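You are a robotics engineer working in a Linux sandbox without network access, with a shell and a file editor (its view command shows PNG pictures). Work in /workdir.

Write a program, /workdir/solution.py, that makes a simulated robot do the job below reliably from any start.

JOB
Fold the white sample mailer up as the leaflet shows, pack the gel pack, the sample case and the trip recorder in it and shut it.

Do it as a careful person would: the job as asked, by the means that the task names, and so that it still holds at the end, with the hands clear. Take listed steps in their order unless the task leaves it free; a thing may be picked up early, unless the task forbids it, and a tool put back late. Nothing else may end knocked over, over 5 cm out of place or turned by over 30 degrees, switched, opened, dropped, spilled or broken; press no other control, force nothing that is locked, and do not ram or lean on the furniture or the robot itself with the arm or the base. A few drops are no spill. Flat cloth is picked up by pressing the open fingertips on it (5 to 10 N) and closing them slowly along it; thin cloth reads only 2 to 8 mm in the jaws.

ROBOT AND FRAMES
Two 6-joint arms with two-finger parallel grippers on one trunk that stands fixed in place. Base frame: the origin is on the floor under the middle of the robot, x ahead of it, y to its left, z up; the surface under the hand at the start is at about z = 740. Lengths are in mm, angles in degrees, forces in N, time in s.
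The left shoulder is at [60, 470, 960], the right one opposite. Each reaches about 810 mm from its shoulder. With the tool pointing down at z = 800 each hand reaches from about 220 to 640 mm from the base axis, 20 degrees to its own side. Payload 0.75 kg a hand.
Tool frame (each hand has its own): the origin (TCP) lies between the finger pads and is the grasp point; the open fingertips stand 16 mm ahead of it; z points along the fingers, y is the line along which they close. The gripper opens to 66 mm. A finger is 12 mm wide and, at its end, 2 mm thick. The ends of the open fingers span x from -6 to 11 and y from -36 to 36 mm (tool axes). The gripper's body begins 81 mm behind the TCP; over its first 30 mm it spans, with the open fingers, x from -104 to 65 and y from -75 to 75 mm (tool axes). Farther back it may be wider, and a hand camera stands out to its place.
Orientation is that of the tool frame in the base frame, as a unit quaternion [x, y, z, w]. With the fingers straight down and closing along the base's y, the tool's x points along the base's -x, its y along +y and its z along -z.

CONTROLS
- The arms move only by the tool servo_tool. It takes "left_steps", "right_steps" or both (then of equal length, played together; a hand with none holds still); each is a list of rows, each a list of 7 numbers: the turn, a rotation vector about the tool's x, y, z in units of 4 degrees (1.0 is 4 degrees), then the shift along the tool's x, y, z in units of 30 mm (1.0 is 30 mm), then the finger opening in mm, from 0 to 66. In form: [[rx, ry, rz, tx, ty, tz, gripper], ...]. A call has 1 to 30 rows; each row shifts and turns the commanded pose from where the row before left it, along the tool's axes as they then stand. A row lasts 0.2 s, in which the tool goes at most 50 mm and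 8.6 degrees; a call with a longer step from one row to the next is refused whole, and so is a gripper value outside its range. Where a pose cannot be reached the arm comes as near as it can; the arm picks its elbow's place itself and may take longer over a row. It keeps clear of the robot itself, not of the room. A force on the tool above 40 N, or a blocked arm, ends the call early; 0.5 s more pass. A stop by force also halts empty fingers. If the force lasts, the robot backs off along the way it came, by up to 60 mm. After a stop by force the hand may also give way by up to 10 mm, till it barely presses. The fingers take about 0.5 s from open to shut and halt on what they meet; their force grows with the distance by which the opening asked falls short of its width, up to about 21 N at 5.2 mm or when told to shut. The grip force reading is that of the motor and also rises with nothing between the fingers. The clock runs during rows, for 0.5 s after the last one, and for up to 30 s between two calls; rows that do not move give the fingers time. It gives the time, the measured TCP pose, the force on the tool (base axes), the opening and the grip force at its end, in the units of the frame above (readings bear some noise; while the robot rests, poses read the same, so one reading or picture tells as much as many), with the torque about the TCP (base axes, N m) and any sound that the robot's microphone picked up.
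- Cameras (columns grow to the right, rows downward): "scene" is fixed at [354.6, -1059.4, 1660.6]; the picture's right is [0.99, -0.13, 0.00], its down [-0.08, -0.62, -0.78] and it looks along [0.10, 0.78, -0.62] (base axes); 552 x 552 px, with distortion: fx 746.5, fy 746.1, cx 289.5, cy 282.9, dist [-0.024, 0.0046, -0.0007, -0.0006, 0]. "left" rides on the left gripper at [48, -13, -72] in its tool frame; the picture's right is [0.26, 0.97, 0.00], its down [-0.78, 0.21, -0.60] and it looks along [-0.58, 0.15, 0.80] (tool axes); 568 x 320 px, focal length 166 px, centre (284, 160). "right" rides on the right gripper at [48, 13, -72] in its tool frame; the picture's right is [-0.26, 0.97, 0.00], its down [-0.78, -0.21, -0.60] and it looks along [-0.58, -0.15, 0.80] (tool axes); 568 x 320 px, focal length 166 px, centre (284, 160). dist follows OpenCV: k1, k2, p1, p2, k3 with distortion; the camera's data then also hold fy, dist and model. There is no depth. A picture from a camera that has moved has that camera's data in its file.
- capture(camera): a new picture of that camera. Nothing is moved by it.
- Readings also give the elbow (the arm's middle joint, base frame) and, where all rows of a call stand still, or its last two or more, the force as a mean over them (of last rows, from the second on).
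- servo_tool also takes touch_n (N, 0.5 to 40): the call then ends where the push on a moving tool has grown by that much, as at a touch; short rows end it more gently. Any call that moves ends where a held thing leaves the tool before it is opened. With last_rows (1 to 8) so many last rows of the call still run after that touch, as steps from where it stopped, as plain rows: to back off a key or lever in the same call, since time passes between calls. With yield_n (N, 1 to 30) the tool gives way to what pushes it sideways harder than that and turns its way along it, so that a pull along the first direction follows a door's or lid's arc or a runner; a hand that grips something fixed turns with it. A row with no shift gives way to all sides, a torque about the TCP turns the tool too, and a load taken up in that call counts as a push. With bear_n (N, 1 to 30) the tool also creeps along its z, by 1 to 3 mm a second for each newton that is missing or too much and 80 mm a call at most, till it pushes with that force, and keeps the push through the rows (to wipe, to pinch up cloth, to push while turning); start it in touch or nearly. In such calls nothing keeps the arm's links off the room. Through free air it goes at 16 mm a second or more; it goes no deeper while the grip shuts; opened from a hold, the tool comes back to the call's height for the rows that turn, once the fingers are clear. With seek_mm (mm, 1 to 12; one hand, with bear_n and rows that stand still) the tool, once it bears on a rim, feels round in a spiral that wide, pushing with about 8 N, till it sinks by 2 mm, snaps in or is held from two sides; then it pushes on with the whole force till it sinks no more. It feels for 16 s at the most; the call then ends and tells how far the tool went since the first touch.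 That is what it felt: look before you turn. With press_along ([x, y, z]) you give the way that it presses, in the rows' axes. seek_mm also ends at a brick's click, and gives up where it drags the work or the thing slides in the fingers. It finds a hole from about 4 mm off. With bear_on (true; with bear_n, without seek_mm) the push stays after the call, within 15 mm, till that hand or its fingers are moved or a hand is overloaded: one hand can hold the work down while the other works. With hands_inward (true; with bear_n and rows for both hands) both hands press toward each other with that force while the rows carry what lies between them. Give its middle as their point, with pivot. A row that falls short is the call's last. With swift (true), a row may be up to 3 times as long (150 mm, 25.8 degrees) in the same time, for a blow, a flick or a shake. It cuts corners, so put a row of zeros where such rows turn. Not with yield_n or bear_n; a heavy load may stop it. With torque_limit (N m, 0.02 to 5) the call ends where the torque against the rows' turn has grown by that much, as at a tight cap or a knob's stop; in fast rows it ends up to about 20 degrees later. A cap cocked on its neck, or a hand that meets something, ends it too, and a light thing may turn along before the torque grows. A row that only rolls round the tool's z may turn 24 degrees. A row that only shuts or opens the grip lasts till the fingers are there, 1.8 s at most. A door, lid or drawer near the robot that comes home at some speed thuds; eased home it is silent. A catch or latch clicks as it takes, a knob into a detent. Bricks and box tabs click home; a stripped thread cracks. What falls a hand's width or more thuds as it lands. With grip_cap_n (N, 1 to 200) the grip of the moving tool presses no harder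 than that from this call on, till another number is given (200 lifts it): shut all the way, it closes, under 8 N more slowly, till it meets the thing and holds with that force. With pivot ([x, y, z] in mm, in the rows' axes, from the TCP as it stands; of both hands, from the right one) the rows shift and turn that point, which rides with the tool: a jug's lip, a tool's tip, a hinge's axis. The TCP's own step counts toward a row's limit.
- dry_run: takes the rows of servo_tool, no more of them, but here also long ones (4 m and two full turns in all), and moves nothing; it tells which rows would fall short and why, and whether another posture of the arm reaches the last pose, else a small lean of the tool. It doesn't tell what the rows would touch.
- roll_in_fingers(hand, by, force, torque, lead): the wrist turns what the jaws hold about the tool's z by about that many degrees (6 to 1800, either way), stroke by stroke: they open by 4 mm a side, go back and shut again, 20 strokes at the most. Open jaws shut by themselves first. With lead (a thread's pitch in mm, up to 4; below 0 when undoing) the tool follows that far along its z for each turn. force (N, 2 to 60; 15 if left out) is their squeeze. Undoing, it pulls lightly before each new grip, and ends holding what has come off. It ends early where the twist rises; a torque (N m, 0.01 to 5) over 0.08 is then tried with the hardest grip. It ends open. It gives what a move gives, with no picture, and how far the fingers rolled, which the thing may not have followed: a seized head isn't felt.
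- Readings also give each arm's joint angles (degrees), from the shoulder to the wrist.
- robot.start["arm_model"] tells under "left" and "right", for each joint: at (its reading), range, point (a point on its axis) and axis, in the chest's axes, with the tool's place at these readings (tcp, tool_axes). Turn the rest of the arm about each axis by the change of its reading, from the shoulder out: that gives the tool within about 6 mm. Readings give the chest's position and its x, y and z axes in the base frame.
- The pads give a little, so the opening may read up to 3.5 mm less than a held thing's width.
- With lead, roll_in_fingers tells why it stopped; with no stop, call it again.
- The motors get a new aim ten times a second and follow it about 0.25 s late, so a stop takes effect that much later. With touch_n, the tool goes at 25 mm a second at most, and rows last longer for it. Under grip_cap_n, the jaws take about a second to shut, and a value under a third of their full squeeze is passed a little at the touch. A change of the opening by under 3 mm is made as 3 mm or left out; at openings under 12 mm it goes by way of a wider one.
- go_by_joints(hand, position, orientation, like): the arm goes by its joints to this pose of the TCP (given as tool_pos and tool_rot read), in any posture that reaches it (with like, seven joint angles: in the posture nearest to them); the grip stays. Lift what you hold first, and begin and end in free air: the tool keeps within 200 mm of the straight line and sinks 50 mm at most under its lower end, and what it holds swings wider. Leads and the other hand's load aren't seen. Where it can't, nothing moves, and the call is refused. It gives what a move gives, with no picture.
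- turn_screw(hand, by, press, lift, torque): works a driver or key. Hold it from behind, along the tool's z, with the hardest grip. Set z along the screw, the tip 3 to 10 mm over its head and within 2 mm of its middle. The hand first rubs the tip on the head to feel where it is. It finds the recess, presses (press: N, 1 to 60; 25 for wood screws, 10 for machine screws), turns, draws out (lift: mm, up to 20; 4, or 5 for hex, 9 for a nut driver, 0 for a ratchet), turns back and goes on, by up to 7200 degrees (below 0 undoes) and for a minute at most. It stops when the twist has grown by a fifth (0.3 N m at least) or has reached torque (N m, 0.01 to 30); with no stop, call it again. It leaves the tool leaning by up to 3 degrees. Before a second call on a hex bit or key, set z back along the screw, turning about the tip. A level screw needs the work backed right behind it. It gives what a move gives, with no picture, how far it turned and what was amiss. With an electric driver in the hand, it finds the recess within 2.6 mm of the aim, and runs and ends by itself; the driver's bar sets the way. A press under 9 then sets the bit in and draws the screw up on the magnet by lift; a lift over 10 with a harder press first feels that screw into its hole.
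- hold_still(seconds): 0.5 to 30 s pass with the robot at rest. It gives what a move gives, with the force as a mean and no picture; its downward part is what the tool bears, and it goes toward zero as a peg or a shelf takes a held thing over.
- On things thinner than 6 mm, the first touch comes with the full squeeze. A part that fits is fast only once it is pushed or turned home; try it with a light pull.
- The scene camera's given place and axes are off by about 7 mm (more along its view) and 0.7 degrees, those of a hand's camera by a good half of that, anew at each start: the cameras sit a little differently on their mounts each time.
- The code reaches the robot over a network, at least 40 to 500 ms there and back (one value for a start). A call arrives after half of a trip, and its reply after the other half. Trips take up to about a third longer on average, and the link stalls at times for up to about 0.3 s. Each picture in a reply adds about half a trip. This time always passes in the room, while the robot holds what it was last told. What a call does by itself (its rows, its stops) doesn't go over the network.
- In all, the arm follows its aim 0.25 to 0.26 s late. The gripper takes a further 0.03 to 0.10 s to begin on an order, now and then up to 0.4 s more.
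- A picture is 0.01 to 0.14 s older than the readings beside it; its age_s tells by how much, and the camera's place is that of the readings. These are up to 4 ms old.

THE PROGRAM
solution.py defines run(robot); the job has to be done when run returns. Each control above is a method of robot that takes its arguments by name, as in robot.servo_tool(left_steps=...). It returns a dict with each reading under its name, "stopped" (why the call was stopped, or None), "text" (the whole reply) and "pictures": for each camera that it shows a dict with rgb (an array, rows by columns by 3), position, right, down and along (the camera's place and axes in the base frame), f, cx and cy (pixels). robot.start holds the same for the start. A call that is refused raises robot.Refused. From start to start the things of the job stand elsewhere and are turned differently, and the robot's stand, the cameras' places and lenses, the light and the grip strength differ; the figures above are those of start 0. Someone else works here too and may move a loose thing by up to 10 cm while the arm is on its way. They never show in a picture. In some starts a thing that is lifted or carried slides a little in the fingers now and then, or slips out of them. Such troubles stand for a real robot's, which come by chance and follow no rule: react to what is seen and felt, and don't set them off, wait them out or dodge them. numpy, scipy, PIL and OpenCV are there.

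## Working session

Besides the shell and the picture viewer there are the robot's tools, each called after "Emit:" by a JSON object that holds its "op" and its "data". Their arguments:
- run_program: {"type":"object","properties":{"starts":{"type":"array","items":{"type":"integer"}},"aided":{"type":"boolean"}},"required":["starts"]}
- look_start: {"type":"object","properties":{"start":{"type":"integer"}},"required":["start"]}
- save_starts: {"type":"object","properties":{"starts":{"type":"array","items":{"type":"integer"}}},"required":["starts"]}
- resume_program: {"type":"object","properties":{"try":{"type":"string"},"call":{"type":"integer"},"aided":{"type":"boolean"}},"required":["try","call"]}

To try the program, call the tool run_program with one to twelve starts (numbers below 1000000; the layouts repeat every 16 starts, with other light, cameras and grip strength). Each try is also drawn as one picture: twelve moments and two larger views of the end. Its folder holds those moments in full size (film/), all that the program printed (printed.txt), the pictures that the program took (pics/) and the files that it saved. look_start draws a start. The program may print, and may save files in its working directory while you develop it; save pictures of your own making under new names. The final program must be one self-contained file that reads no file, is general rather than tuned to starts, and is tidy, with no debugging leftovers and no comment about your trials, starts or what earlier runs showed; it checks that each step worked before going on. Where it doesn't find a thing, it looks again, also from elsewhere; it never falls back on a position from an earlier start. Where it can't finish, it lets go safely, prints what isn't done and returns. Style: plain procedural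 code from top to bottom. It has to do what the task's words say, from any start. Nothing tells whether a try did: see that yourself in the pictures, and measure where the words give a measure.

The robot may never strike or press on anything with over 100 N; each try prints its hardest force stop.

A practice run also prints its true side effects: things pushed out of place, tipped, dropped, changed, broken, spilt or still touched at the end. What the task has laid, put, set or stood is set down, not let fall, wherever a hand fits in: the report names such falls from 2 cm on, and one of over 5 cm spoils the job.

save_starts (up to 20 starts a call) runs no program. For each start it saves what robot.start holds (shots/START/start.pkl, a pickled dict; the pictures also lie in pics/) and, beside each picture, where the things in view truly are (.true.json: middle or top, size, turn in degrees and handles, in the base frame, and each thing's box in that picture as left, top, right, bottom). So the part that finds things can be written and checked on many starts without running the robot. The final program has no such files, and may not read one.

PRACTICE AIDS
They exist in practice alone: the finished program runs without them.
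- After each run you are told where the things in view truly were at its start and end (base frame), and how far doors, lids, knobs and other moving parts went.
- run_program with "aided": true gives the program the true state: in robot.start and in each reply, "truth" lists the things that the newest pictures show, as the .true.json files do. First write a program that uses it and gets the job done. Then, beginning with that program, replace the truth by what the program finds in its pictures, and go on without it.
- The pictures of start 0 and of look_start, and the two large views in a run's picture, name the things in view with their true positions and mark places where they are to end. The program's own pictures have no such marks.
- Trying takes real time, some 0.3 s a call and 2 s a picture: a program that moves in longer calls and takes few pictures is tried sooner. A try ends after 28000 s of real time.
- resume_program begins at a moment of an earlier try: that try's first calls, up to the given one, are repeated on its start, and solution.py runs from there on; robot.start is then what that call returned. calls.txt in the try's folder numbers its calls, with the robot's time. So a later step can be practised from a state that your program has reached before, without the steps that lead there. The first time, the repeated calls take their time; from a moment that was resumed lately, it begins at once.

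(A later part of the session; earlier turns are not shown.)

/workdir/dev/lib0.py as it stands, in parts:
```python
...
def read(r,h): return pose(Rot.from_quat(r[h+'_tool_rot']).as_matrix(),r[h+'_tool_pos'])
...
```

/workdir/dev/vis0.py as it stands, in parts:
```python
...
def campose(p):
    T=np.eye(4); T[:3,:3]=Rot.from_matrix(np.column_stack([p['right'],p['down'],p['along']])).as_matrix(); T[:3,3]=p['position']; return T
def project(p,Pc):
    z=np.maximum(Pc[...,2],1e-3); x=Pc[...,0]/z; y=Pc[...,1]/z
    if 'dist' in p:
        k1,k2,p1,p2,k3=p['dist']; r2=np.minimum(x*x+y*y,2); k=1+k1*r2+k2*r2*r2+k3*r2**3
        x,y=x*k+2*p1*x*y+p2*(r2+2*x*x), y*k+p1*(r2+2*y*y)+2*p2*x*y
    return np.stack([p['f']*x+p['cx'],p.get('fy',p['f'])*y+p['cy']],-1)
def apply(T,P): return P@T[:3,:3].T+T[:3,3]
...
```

```bash
cd /workdir; cat dev/vis0.py; cat dev/e.py; cat dev/cal2.py; cat dev/sheet.py
```

```text
import numpy as np, cv2
from scipy.spatial.transform import Rotation as Rot
def mirror(pts): return [(-x,y) for x,y in pts][::-1]
def sym(pts): return list(pts)+mirror(pts)
# name: parent, hinge point, hinge axis, outline (counter-clockwise seen from inside), 
def build():
    P={}
    P['floor']=(None,(0,0),(1,0),sym([(91.5,-56.6),(91.5,56.6)]))
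    P['front']=('floor',(0,-56.6),(-1,0),sym([(92,-99.6),(92,-56.6)]))
    P['top']=('front',(0,-99.6),(-1,0),sym([(88,-106.6),(88,-99.6)]))
    P['inner']=('top',(0,-106.6),(-1,0),sym([(33,-146),(35,-149),(65,-149),(67,-146),(86,-146),(88,-106.6)]))
    P['back']=('floor',(0,56.6),(1,0),sym([(92,56.6),(92,99.7)]))
    P['lid']=('back',(0,99.7),(1,0),sym([(87,99.7),(87,202.7)]))
    P['flap']=('lid',(0,202.7),(1,0),sym([(81,202.7),(71,237)]))
    for s,n in((1,'R'),(-1,'L')):
        f=(lambda p:p) if s>0 else mirror
        P['side'+n]=('floor',(91.5*s,0),(0,-s),f([(91.5,-53.3),(134.6,-53.3),(134.6,53.3),(91.5,53.3)]))
        P['fear'+n]=('side'+n,(0,-53.3),(-1,0),f([(94.5,-53.3),(94.5,-107.5),(123,-107.5),(132,-88),(132.5,-53.3)]))
        P['bear'+n]=('side'+n,(0,53.3),(1,0),f([(94.5,53.3),(132.5,53.3),(131.5,84),(122,102),(94.5,102)]))
        P['wing'+n]=('lid',(87*s,0),(0,-s),f([(87,105),(95,107),(108,120),(118,142),(118,181),(87,196)]))
    return P
PAN=build()
SLOTS=[[(32,-52),(32,-47.5),(68,-47.5),(68,-52)],[(-68,-52),(-68,-47.5),(-32,-47.5),(-32,-52)]]
def frames(ang):
    F={}
    for n,(par,hp,ax,_) in PAN.items():
        if par is None: F[n]=np.eye(4); continue
        R=Rot.from_rotvec(np.array([*ax,0.])*np.radians(ang.get(n,0))).as_matrix(); p=np.array([*hp,1.5])
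        T=np.eye(4); T[:3,:3]=R; T[:3,3]=p-R@p; F[n]=F[par]@T
    return F
def inpoly(pts,poly):
    poly=np.array(poly,float); x=pts[:,0,None]; y=pts[:,1,None]; a=poly; b=np.roll(poly,-1,0)
    c=((a[:,1]>y)!=(b[:,1]>y))&(x<(b[:,0]-a[:,0])*(y-a[:,1])/(b[:,1]-a[:,1]+1e-12)+a[:,0])
    return c.sum(1)%2==1
def samples(step=4):
    out=[]
    for n,(par,hp,ax,poly) in PAN.items():
        for loop in [poly]+(SLOTS if n=='floor' else []):
            for k,(a,b) in enumerate(zip(loop,loop[1:]+loop[:1])):
                a=np.array(a,float);b=np.array(b,float);L=np.linalg.norm(b-a)
                if L<4: continue
                t=(b-a)/L; nrm=np.array([t[1],-t[0]]); m=max(1,int(L/step))
                for s in (np.arange(m)+.5)/m*L:
                    p=a+t*s; o=(p+nrm*1.0)[None]
                    if loop is poly and any(inpoly(o,q[3])[0] for q in PAN.values()): continue
                    narrow=loop is not poly or any(inpoly((p+nrm*d)[None],q[3])[0] for q in PAN.values() for d in(3,5))
                    out.append((n,p,t,nrm,narrow,k if loop is poly else -1))
    return out
SM=samples()
def campose(p):
    T=np.eye(4); T[:3,:3]=Rot.from_matrix(np.column_stack([p['right'],p['down'],p['along']])).as_matrix(); T[:3,3]=p['position']; return T
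def project(p,Pc):
    z=np.maximum(Pc[...,2],1e-3); x=Pc[...,0]/z; y=Pc[...,1]/z
    if 'dist' in p:
        k1,k2,p1,p2,k3=p['dist']; r2=np.minimum(x*x+y*y,2); k=1+k1*r2+k2*r2*r2+k3*r2**3
        x,y=x*k+2*p1*x*y+p2*(r2+2*x*x), y*k+p1*(r2+2*y*y)+2*p2*x*y
    return np.stack([p['f']*x+p['cx'],p.get('fy',p['f'])*y+p['cy']],-1)
def apply(T,P): return P@T[:3,:3].T+T[:3,3]
def twist(x,c=np.zeros(3)):
    T=np.eye(4); T[:3,:3]=Rot.from_rotvec(np.radians(x[3:6])).as_matrix(); T[:3,3]=x[:3]+c-T[:3,:3]@c; return T
def darkmask(g):
    m=(g<0.22*np.percentile(g,85)).astype(np.uint8)
    m=cv2.morphologyEx(m,cv2.MORPH_OPEN,np.ones((5,5),np.uint8))
    return cv2.dilate(m,np.ones((7,7),np.uint8))
def sample(g,uv): return cv2.remap(g,uv[...,0].astype(np.float32),uv[...,1].astype(np.float32),cv2.INTER_LINEAR,borderMode=cv2.BORDER_REPLICATE)
PT=np.array([[*s[1],3] for s in SM]); TG=np.array([[*s[2],0] for s in SM]); NR=np.array([[*s[3],0] for s in SM]); NARROW=np.array([s[4] for s in SM])
def fitflat(p,CB,coarse=True,verbose=False):
    """CB: mailer->camera"""
    g=p['rgb'].astype(np.float32).mean(2); dm=darkmask(g); lg=np.log(cv2.GaussianBlur(g,(0,0),0.7)+20)
    H,W=g.shape
    for L in ([25,18,12,8] if coarse else [])+[5,3,2,2]:
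        Pc=apply(CB,PT); uv=project(p,Pc); t=project(p,apply(CB,PT+TG*0.5))-uv; t/=np.linalg.norm(t,axis=1)[:,None]+1e-9
        n=np.stack([t[:,1],-t[:,0]],1); n*=np.sign(((project(p,apply(CB,PT+NR*0.5))-uv)*n).sum(1))[:,None]
        ok=(Pc[:,2]>20)&(uv[:,0]>3)&(uv[:,0]<W-4)&(uv[:,1]>3)&(uv[:,1]<H-4)&(~NARROW|(L<=5))
        s=np.arange(-L-1,L+1.01,0.5); Q=uv[:,None]+s[None,:,None]*n[:,None]
        pr=sum(sample(lg,Q+d*t[:,None]) for d in(-1,0,1))/3; bad=sample(dm.astype(np.float32),Q)>0.3
        lin=np.exp(pr)
        sc=(lin[:,:-4]-lin[:,4:])/lin.max(1)[:,None]; sc[bad[:,2:-2]]=0; s=s[2:-2]
        k=np.argmax(np.minimum(sc,0.25)*np.exp(-0.5*(s/(L*0.8))**2)+0.1*sc,1); i=np.arange(len(k))
        for _ in range(3):
            k=np.clip(k,1,len(s)-2); k=k+(sc[i,k+1]>sc[i,k]).astype(int)-((sc[i,k-1]>sc[i,k])&(sc[i,k+1]<=sc[i,k]))
        k=np.clip(k,1,len(s)-2); a,b,c=sc[i,k-1],sc[i,k],sc[i,k+1]
        d=s[k]+0.25*np.clip((a-c)/np.minimum(a-2*b+c,-1e-6),-1,1)
        ok&=(b>0.05)&~bad[i,k+2]&(a>0)&(c>0)
        tgt=uv+d[:,None]*n
        cen=Pc[ok].mean(0)
        for it in range(4):
            def res(T): return ((project(p,apply(T,PT[ok]))-tgt[ok])*n[ok]).sum(1)
            r=res(CB); J=np.stack([(res(twist(np.eye(6)[j]*0.01,cen)@CB)-r)/0.01 for j in range(6)],1)
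            w=1/(1+(r/(L*0.2))**2)**2
            Hs=J.T@(J*w[:,None])+np.eye(6)*0.02*L
            CB=twist(-np.linalg.solve(Hs,J.T@(w*r)),cen)@CB
    r=res(CB)
    return CB,dict(ok=ok,r=r,tgt=tgt,n=n,J=J,w=w)
def draw(p,CB,ang={},sc=2):
    im=cv2.resize(p['rgb'][:,:,::-1],None,fx=sc,fy=sc,interpolation=cv2.INTER_CUBIC); F=frames(ang)
    for n,q in PAN.items():
        poly=np.array([[*x,3] for x in q[3]],float); e=np.concatenate([np.linspace(a,b,12) for a,b in zip(poly,np.roll(poly,-1,0))])
        Pc=apply(CB@F[n],e); uv=(project(p,Pc)+.5)*sc-.5
        for u,z in zip(uv,Pc[:,2]):
            if z>10 and abs(u).max()<3000: cv2.circle(im,(int(u[0]*4),int(u[1]*4)),3,(0,0,255),-1,cv2.LINE_AA,2)
    return im
def trueB(truth):
    T={t['name'][20:]:t for t in truth if t['name'].startswith('white')}
    m=T['']; a=np.radians(m['yaw']); B=np.eye(4); B[:3,:3]=Rot.from_rotvec([0,0,a]).as_matrix(); B[:3,3]=[*m['centre'][:2],740]
    piv={'back wall':(0,56.6),'front wall':(0,-56.6),'left side':(-91.5,0),'right side':(91.5,0)}
    if abs(T.get('lid',{'now':9})['now'])+abs(T.get('back wall',{'now':9})['now'])<3: piv['lid flap']=(0,202.7); piv['lid']=(0,99.7);piv['left lid wing']=(-87,151.4);piv['right lid wing']=(87,151.4)
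    A=[(0,0)]+[piv[k] for k in piv if k in T]; Bq=[m['centre'][:2]]+[T[k]['pivot'][:2] for k in piv if k in T]
    if len(A)>2:
        A=np.array(A,float);Bq=np.array(Bq,float); a0=A-A.mean(0); b0=Bq-Bq.mean(0)
        num=(a0[:,0]*b0[:,1]-a0[:,1]*b0[:,0]).sum()+8000*np.sin(a); den=(a0*b0).sum()+8000*np.cos(a); a=np.arctan2(num,den)
        B[:3,:3]=Rot.from_rotvec([0,0,a]).as_matrix(); B[:2,3]=Bq.mean(0)-B[:2,:2]@A.mean(0)
    return B
def run(robot):
    init(robot)
    B=boxframe(); c=(B@[0,44,0,1])[:3]
    rng=np.random.default_rng(1)
    park={h:pose(frame([0,0,-1],[0,1,0]),[330,s*380,1000]) for h,s in(('left',1),('right',-1))}
    go(park,step=40,turn=8); snap('scene','clear')
    for h,s in (('left',1),('right',-1)):
        m=model(h)
        P=[]
        for (dx,dy,z,tilt,az,roll) in [(-80,110,950,0,0,0),(-60,60,880,10,-50,-40),(-20,100,860,0,0,-80),(-60,40,830,25,-70,-90),(-40,20,800,30,-90,0),(-60,120,820,50,-90,0),(0,140,790,50,-90,0),(60,150,850,50,-90,0),(-60,60,850,45,-20,80),(-30,100,850,20,-90,30),(-50,150,900,0,0,-120),(-80,100,880,70,-90,-90)]:
            zt=[sd(tilt)*cd(az),s*sd(tilt)*sd(az),-cd(tilt)]
            ax=np.cross([0,0,-1],zt)
            R=(rot(ax,tilt) if tilt else np.eye(3))@rot([0,0,1],s*roll)@frame([0,0,-1],[0,1,0])
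            T=pose(R,[c[0]+dx,c[1]+s*dy,z])
            q,e=ik(m,T,joints(h))
            if e>1: print('skip'); continue
            go({h:T},step=40,turn=8); S['r']=robot.hold_still(seconds=0.5)
            snap(h); print(h,joints(h))
        go({h:park[h]},step=40,turn=8)
exec(open('dev/lib0.py').read()); exec(open('dev/vis0.py').read())
from scipy.optimize import least_squares
np.set_printoptions(precision=2)
O=pickle.load(open('dev/cal.pkl','rb')); AM=pickle.load(open('shots/0/start.pkl','rb'))['arm_model']
for run,h in sorted({(o['run'],o['h']) for o in O}):
    os_=[o for o in O if o['run']==run and o['h']==h and np.median(abs(o['inf']['r']))<0.5 and o['inf']['ok'].sum()>170]
    m=AM[h]
    for o in os_:
        o['qm'],e=ik(m,o['T'],o['q']); T,J=fk(m,o['qm'],True); o['F0']=T
        # gravity torque proxies
        zc=J[2]*180/np.pi/1000; o['g']=zc
        o['M']=np.linalg.inv(o['T'])@o['C']
    print(run,h,len(os_),'fk-read',np.abs([ (fk(m,o['q'])[:3,3]-o['T'][:3,3]) for o in os_]).max(0))
    def pred(o,x):
        q=o['qm']+x[:6]+np.r_[0,x[12:14],0,x[14],0]*o['g']
        return twist(x[15:21],np.array(m['point'][1])+[0,0,960])@fk(m,q)@o['M']@twist(x[6:12])
    def resid(x,pri):
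        R=[]
        for o in os_:
            inf=o['inf']; CB=np.linalg.inv(pred(o,x))@o['B']; ok=inf['ok']
            r=((project(o['p'],apply(CB,PT[ok]))-inf['tgt'][ok])*inf['n'][ok]).sum(1)
            R.append(r*np.sqrt(inf['w'])/0.4/4)
        return np.r_[np.concatenate(R),x/pri]
    for name,pri in (('offs+cam',[3]*6+[4]*3+[.5]*3+[1e-3]*9),('+sag',[3]*6+[4]*3+[.5]*3+[3]*3+[1e-3]*6),('+base',[3]*6+[4]*3+[.5]*3+[3]*3+[5,5,5,1,1,1])):
        pri=np.array(pri,float)
        s=least_squares(resid,np.zeros(21),args=(pri,)); x=s.x
        E=[np.linalg.inv(pred(o,x)@np.linalg.inv(o['M']))@o['Ct']@np.linalg.inv(o['M']) for o in os_]
        print('  ',name,'cost %.0f'%s.cost,'q',x[:6],'cam',x[6:12],x[12:15],x[15:] if name=='+base' else '','| rms',np.sqrt(np.mean([e[:3,3]**2 for e in E],0)),np.sqrt(np.mean([np.degrees(Rot.from_matrix(e[:3,:3]).as_rotvec())**2 for e in E],0)))
import pickle,cv2,numpy as np,sys,glob
def last(): return sorted(glob.glob('runs/*'))[-1]
def main():
    a=sys.argv[1:]
    d=last() if not a or a[0]=='-' else glob.glob('runs/%03d_*'%int(a[0]))[0]
    L=pickle.load(open(d+'/log.pkl','rb'))
    idx=eval(a[1]) if len(a)>1 else range(len(L))
    cols=int(a[2]) if len(a)>2 else 3
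    sc=float(a[3]) if len(a)>3 else 1
    ims=[]
    for i in idx:
        l=L[i]; im=l['pic']['rgb'][:,:,::-1].copy()
        if l['cam']=='scene':
            p=l['pic']; dd=np.array([370,0,770])-p['position']; u=p['cx']+p['f']*(dd@p['right'])/(dd@p['along']); v=p['cy']+p['f']*(dd@p['down'])/(dd@p['along'])
            s=(dd@p['along'])/p['f']*1.15
            im=cv2.warpAffine(im,np.float32([[s,0,284-s*u],[0,s,160-s*v]]),(568,320),flags=cv2.INTER_CUBIC)
        im=(255*(im/255.)**0.8).astype(np.uint8)
        im=cv2.resize(im,None,fx=sc,fy=sc,interpolation=cv2.INTER_CUBIC if sc>1 else cv2.INTER_AREA)
        cv2.putText(im,f"{i} c{l['n']} {l['cam'][0]} {l['tag']}",(3,16),0,0.55,(0,255,255),2)
        ims.append(im)
    while len(ims)%cols: ims.append(ims[0]*0)
    cv2.imwrite('v/a.png',np.vstack([np.hstack(ims[i:i+cols]) for i in range(0,len(ims),cols)]))
    print(d,len(L))
main()
```

View /workdir/start0/pics/000_scene.png

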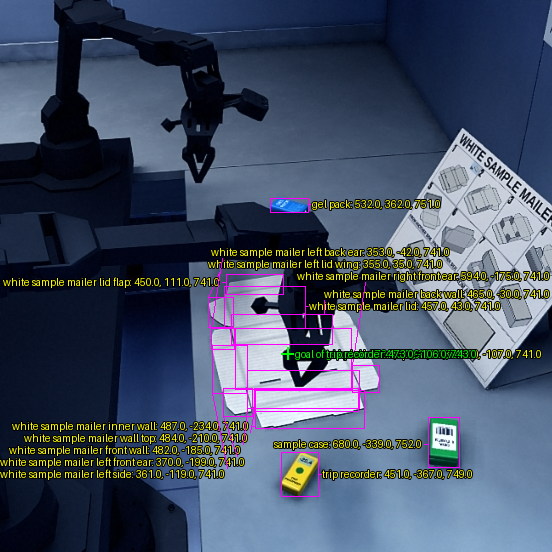

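```bash
cd /workdir; cat dev/cal.py; time python3 dev/cal2.py | grep -v '+sag\|offs+cam'; python3 - <<'E'
import pickle,numpy as np
np.set_printoptions(precision=2,suppress=True)
s=pickle.load(open('shots/0/start.pkl','rb'))
print(s.keys())
for h in ('left','right'):
    print(h,s['arm_model'][h])
print({k:v for k,v in s['pictures']['left'].items() if k!='rgb'})
print({k:v for k,v in s['pictures']['scene'].items() if k!='rgb'})
E
```

```text
exec(open('dev/lib0.py').read()); exec(open('dev/vis0.py').read())
import glob
OUT=[]
for d in sorted(glob.glob('runs/010*')):
    L=pickle.load(open(d+'/log.pkl','rb')); B=trueB(L[0]['truth']); ims=[]
    for i,l in enumerate(L):
        p=l['pic']; C=campose(p)
        CB,inf=fitflat(p,np.linalg.inv(C)@B); CB,inf=fitflat(p,CB)
        Ct=B@np.linalg.inv(CB)
        if l['cam']=='scene': print(d,'scene',Ct[:3,3]-C[:3,3],np.degrees(Rot.from_matrix(Ct[:3,:3]@C[:3,:3].T).as_rotvec()),inf['ok'].sum(),np.median(abs(inf['r']))); continue
        T=read(l['r'],l['cam']); M=np.linalg.inv(T)@C; Tt=Ct@np.linalg.inv(M)
        E=np.linalg.inv(T)@Tt
        print(l['cam'][0],i,'tool-frame',E[:3,3],np.degrees(Rot.from_matrix(E[:3,:3]).as_rotvec()),'base',Tt[:3,3]-T[:3,3],np.degrees(Rot.from_matrix(Tt[:3,:3]@T[:3,:3].T).as_rotvec()),inf['ok'].sum(),'%.2f'%np.median(abs(inf['r'])))
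        OUT.append(dict(run=d,h=l['cam'],q=joints(l['cam'],l['r']),T=T,C=C,Ct=Ct,inf=inf,CB=CB,p=p,r=l['r'],B=B))
        ims.append(draw(p,CB,sc=1))
cv2.imwrite('v/a.png',np.vstack([np.hstack(ims[i:i+2]) for i in (0,4,6)]))
pickle.dump(OUT,open('dev/cal.pkl','wb'))
runs/010_start1 left 11 fk-read [0.56 0.51 0.65]
   +base cost 59 q [-0.08  0.    0.07  0.08 -1.13  2.07] cam [ 2.4  -0.49 -1.41 -0.35 -0.05 -0.13] [-0.71  1.17  0.14] [-5.07 -0.33  2.41 -0.14  0.14  0.01] | rms [1.77 2.26 1.9 ] [0.3  0.26 0.25]
runs/010_start12 left 10 fk-read [0.5  0.54 0.55]
   +base cost 54 q [ 1.38 -0.91 -0.4  -4.34 -1.88 -1.35] cam [-1.33  3.16 -5.91 -0.14 -0.12 -0.01] [-0.3  -0.39  0.67] [-6.27 -1.81 -2.54  0.28  0.84 -0.15] | rms [0.5  0.69 0.73] [0.14 0.14 0.15]
runs/010_start2 left 12 fk-read [0.66 0.6  0.67]
   +base cost 616 q [-0.47 -0.24 -0.69  1.82  2.94  1.39] cam [ 0.98  1.16  2.37 -0.25 -0.13 -0.35] [ 1.65 -3.95 -0.01] [11.05  1.85 -1.34  0.58 -0.16  0.05] | rms [1.4  2.   1.02] [0.24 0.4  0.32]
runs/010_start2 right 12 fk-read [0.27 0.39 0.48]
   +base cost 44 q [ 0.36 -0.49  0.22 -1.2   2.25 -2.45] cam [-0.53  4.51 11.61 -0.11  0.07 -0.03] [ 0.15 -0.27  0.97] [10.64  3.98 -1.18 -0.41  0.37  0.04] | rms [0.88 1.36 0.79] [0.26 0.2  0.2 ]
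dict_keys(['stopped', 'text', 'time_s', 'left_tool_pos', 'left_tool_rot', 'left_wrist_force', 'left_torque', 'left_finger_gap', 'left_grip_force', 'left_joint angles', 'left_elbow', 'right_tool_pos', 'right_tool_rot', 'right_wrist_force', 'right_torque', 'right_finger_gap', 'right_grip_force', 'right_joint angles', 'right_elbow', 'chest position', 'chest axes', 'pictures', 'arm_model'])
left {'at': [53.45, 23.59, 0.0, 63.94, -0.04, 93.43, 53.18], 'range': [[-175.0, 175.0], [-104.0, 70.0], [0.0, 0.0], [2.0, 178.0], [-175.0, 175.0], [-105.0, 126.0], [-175.0, 175.0]], 'point': [[60.0, 470.0, -48.0], [60.0, 470.0, 0.0], [60.0, 470.0, 0.0], [164.0, 329.7, 251.1], [283.0, 169.2, 259.7], [342.5, 88.9, 264.0], [341.5, 90.4, 159.3]], 'axis': [[0.0, 0.0, -1.0], [0.8033, 0.5955, 0.0], [0.0, 0.0, 0.0], [0.8033, 0.5955, 0.0], [-0.595, 0.8026, -0.043], [0.8033, 0.5956, 0.0006], [0.0095, -0.0139, 0.9999]], 'slides': [False, False, False, False, False, False, False], 'tcp': [340.7, 91.7, 64.3], 'tool_axes': [[-1.0, 0.0038, 0.0088], [0.0039, 0.9999, 0.0139], [-0.0087, 0.0139, -0.9999]]}
right {'at': [15.27, 10.92, 0.0, 90.46, -0.13, 79.51, 15.11], 'range': [[-175.0, 175.0], [-104.0, 70.0], [0.0, 0.0], [2.0, 178.0], [-175.0, 175.0], [-105.0, 126.0], [-175.0, 175.0]], 'point': [[60.0, -470.0, -48.1], [60.0, -470.0, 0.0], [60.0, -470.0, 0.0], [171.2, -439.6, 283.3], [360.4, -388.0, 243.8], [455.0, -362.2, 224.1], [453.4, -362.8, 119.3]], 'axis': [[0.0, 0.0, 1.0], [-0.2634, 0.9647, 0.0], [0.0, 0.0, 0.0], [-0.2634, 0.9647, 0.0], [0.9457, 0.2582, -0.1974], [-0.2638, 0.9646, -0.0022], [-0.0145, -0.0063, -0.9999]], 'slides': [False, False, False, False, False, False, False], 'tcp': [452.1, -363.4, 24.3], 'tool_axes': [[-0.9999, -0.0024, 0.0137], [-0.0025, 1.0, -0.0062], [-0.0137, -0.0063, -0.9999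]]}
{'position': array([ 293.1,   78.3, 1097.1]), 'right': array([-0.25,  0.97,  0.02]), 'down': array([0.78, 0.19, 0.59]), 'along': array([ 0.57,  0.16, -0.8 ]), 'f': 165.7, 'cx': 284.0, 'cy': 160.0, 'age_s': 0.087}
{'position': array([  354.6, -1059.4,  1660.6]), 'right': array([ 0.99, -0.13,  0.  ]), 'down': array([-0.08, -0.62, -0.78]), 'along': array([ 0.1 ,  0.78, -0.62]), 'f': 746.5, 'cx': 289.5, 'cy': 282.9, 'fy': 746.1, 'dist': array([-0.02,  0.  , -0.  , -0.  ,  0.  ]), 'model': 'radial', 'age_s': 0.077}
real	0m8.925s
user	0m14.270s
sys	0m0.232s
```

```bash
cd /workdir; python3 dev/sheet.py - "[1,2,4,5,6,8,13,17,18]" 3 0.9
```

```text
runs/010_start2 25
```

View /workdir/v/a.png

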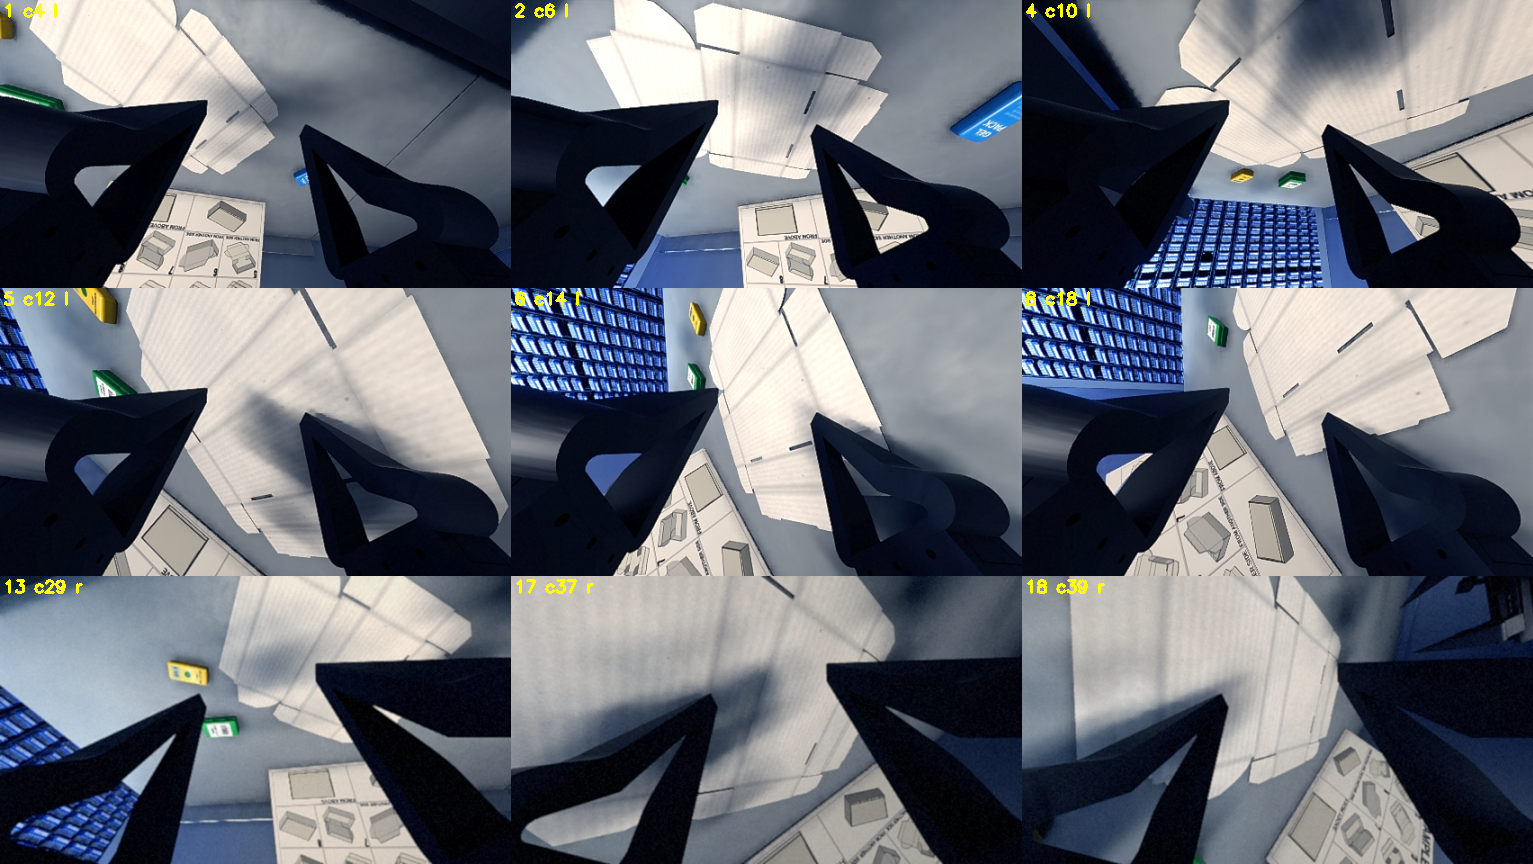

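```bash
cd /workdir; cat > dev/f1.py <<'E'
exec(open('dev/lib0.py').read()); exec(open('dev/vis0.py').read())
L=pickle.load(open('runs/010_start2/log.pkl','rb'))
L2=pickle.load(open('runs/010_start1/log.pkl','rb'))
ims=[]
for l in (L[5],L2[5],L[17]):
    p=l['pic']; h=l['cam']; M=np.linalg.inv(read(l['r'],h))@campose(p)
    print(h,M.round(3), l['r'][h+'_finger_gap'])
    x0,y0,sc=130,60,5
    im=p['rgb'][y0:y0+130,x0:x0+310,::-1]; im=(255*(im/255.)**0.45).astype(np.uint8)
    im=cv2.resize(im,None,fx=sc,fy=sc,interpolation=cv2.INTER_CUBIC)
    for s in(1,-1):
        tipc=[(-4,33,16),(8,33,16),(8,35,16),(-4,35,16)]
        d=40
        basec=[(-4-d*.344,33+d*.14,16-d),(8+d*.344,33+d*.14,16-d),(8+d*.344,35+d*.404,16-d),(-4-d*.344,35+d*.404,16-d)]
        f=lambda P:tuple(int(v) for v in ((project(p,apply(np.linalg.inv(M),np.array([P[0],P[1]*s,P[2]],float)))-[x0,y0]+.5)*sc-.5))
        for i in range(4):
            cv2.line(im,f(tipc[i]),f(tipc[(i+1)%4]),(0,0,255),1); cv2.line(im,f(tipc[i]),f(basec[i]),(0,255,0),1)
    ims.append(im)
cv2.imwrite('v/a.png',np.vstack(ims))
E
python3 dev/f1.py
```

```text
left [[  0.3  -0.8  -0.6  48.9]
 [  1.    0.2   0.2 -13. ]
 [ -0.   -0.6   0.8 -72.7]
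 [  0.    0.    0.    1. ]] 66.1
left [[  0.3  -0.8  -0.6  48.6]
 [  1.    0.2   0.2 -12.8]
 [ -0.   -0.6   0.8 -72.6]
 [  0.    0.    0.    1. ]] 66.0
right [[ -0.3  -0.8  -0.6  49.4]
 [  1.   -0.2  -0.2  13.1]
 [ -0.   -0.6   0.8 -73.5]
 [  0.    0.    0.    1. ]] 66.1
```

View /workdir/v/a.png

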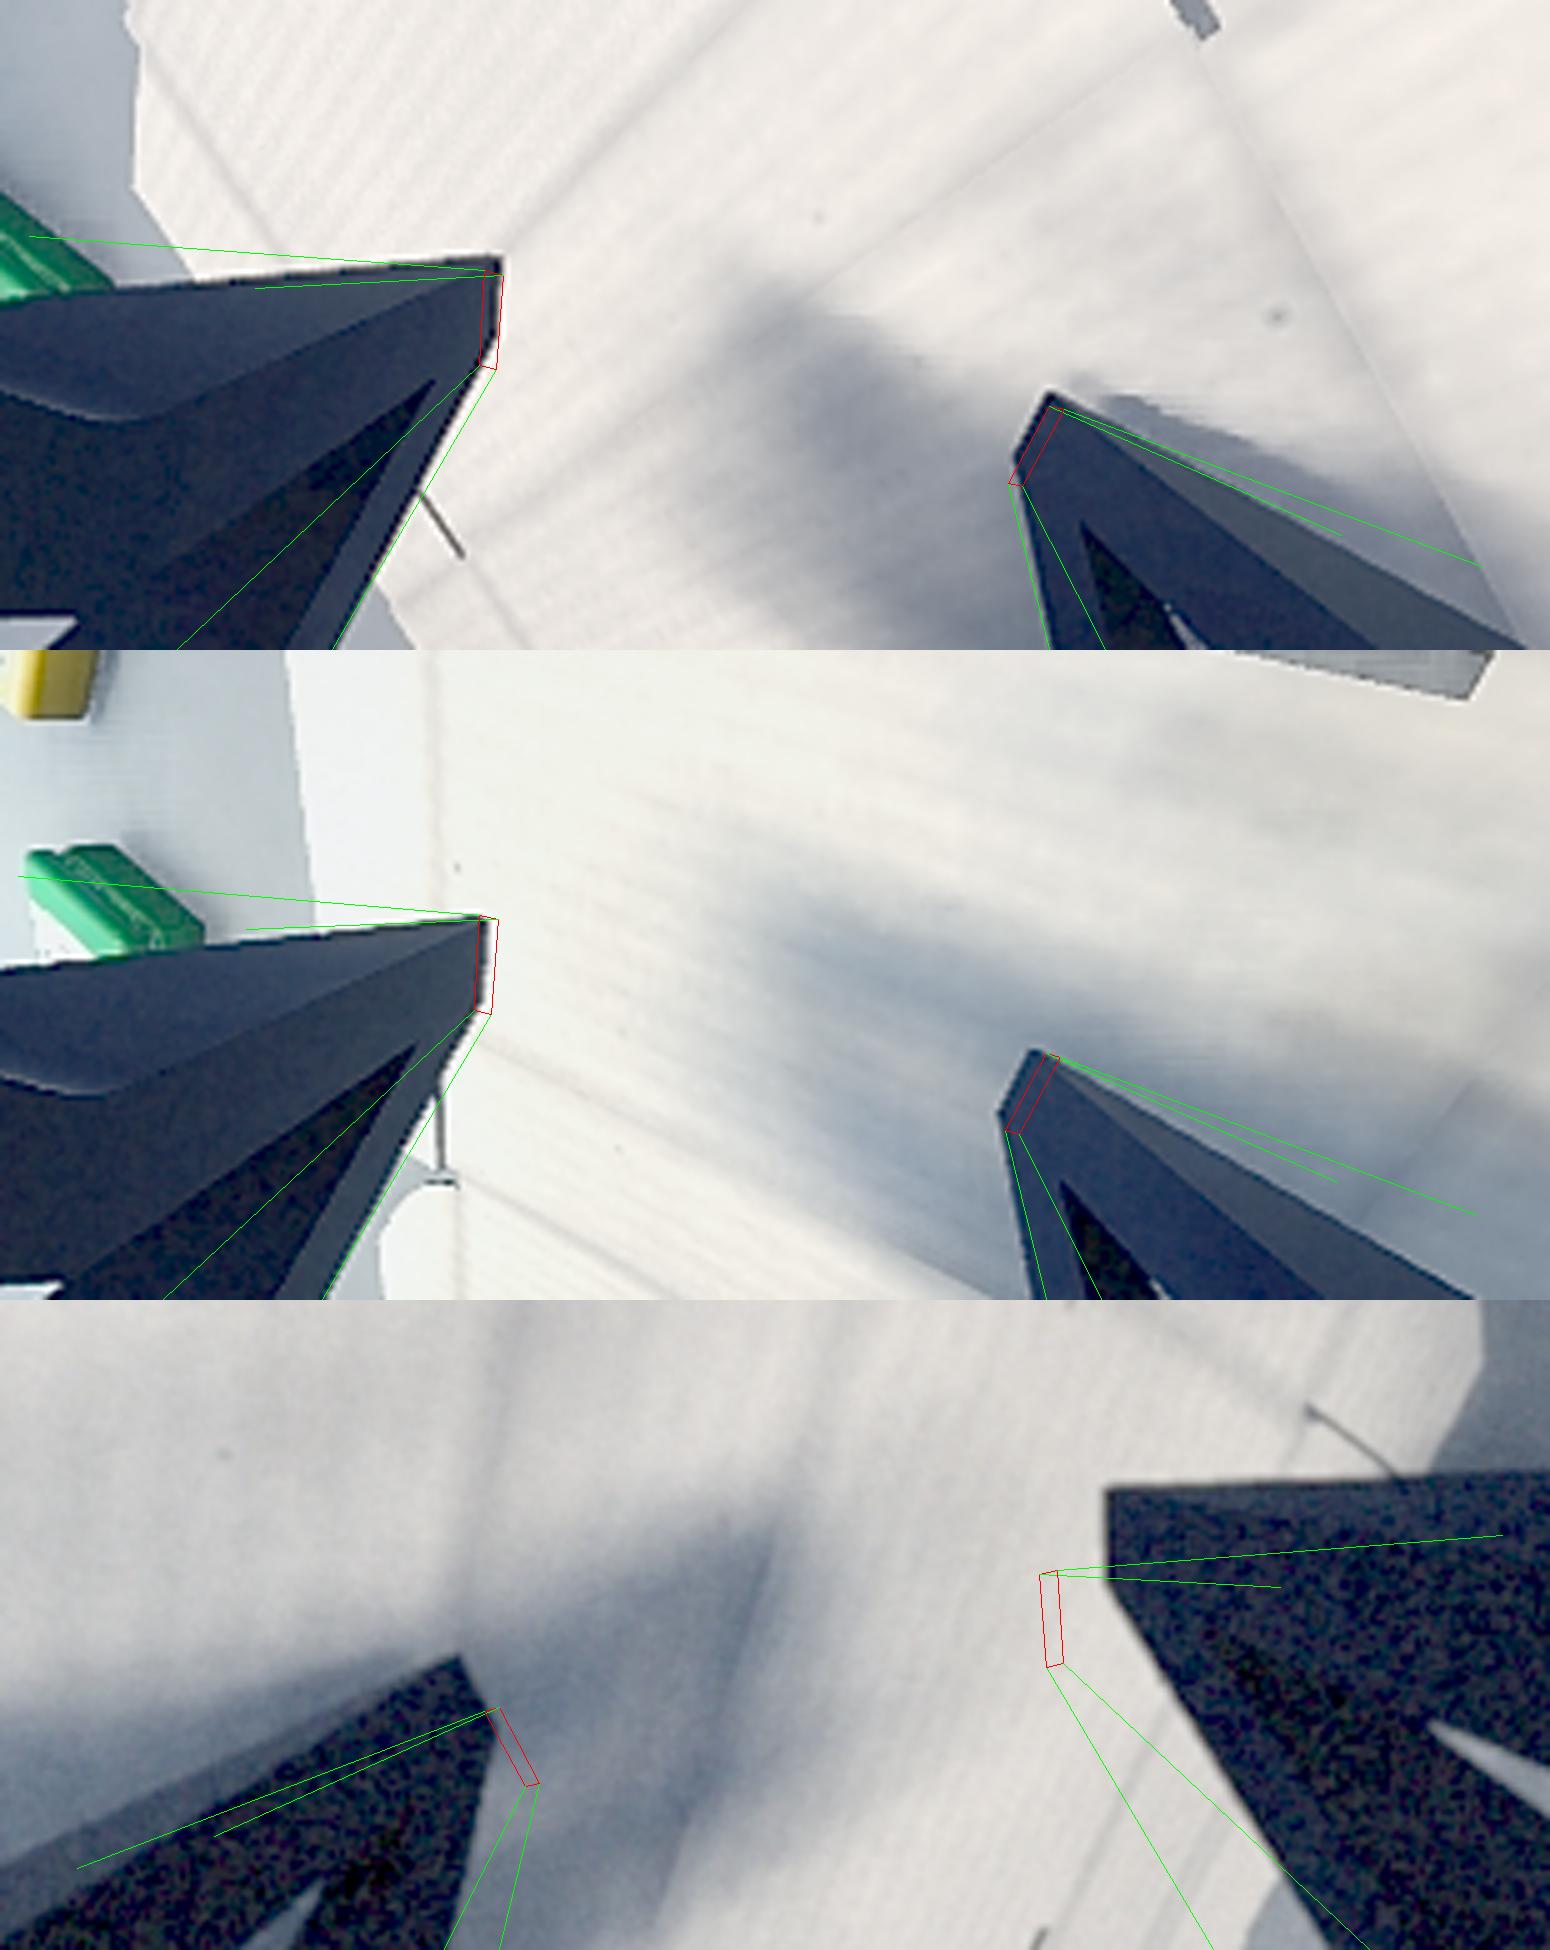

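```bash
cd /workdir; python3 - <<'E'
import pickle,numpy as np,cv2
ims=[]
for i in range(16):
    p=pickle.load(open(f'shots/{i}/start.pkl','rb'))['pictures']['scene']
    im=cv2.resize(p['rgb'][:,:,::-1],(400,400),interpolation=cv2.INTER_AREA); cv2.putText(im,str(i),(5,20),0,0.7,(0,255,255),2); ims.append(im)
cv2.imwrite('v/a.png',np.vstack([np.hstack(ims[i:i+4]) for i in range(0,16,4)]))
E
cat shots/1/*scene*.true.json 2>/dev/null | head -c 2500; ls shots/1 shots/1/pics
```

```text
shots/1:
pics
start.pkl

shots/1/pics:
000_left.json
000_left.png
000_left.true.json
000_right.json
000_right.png
000_right.true.json
000_scene.json
000_scene.png
000_scene.true.json
```

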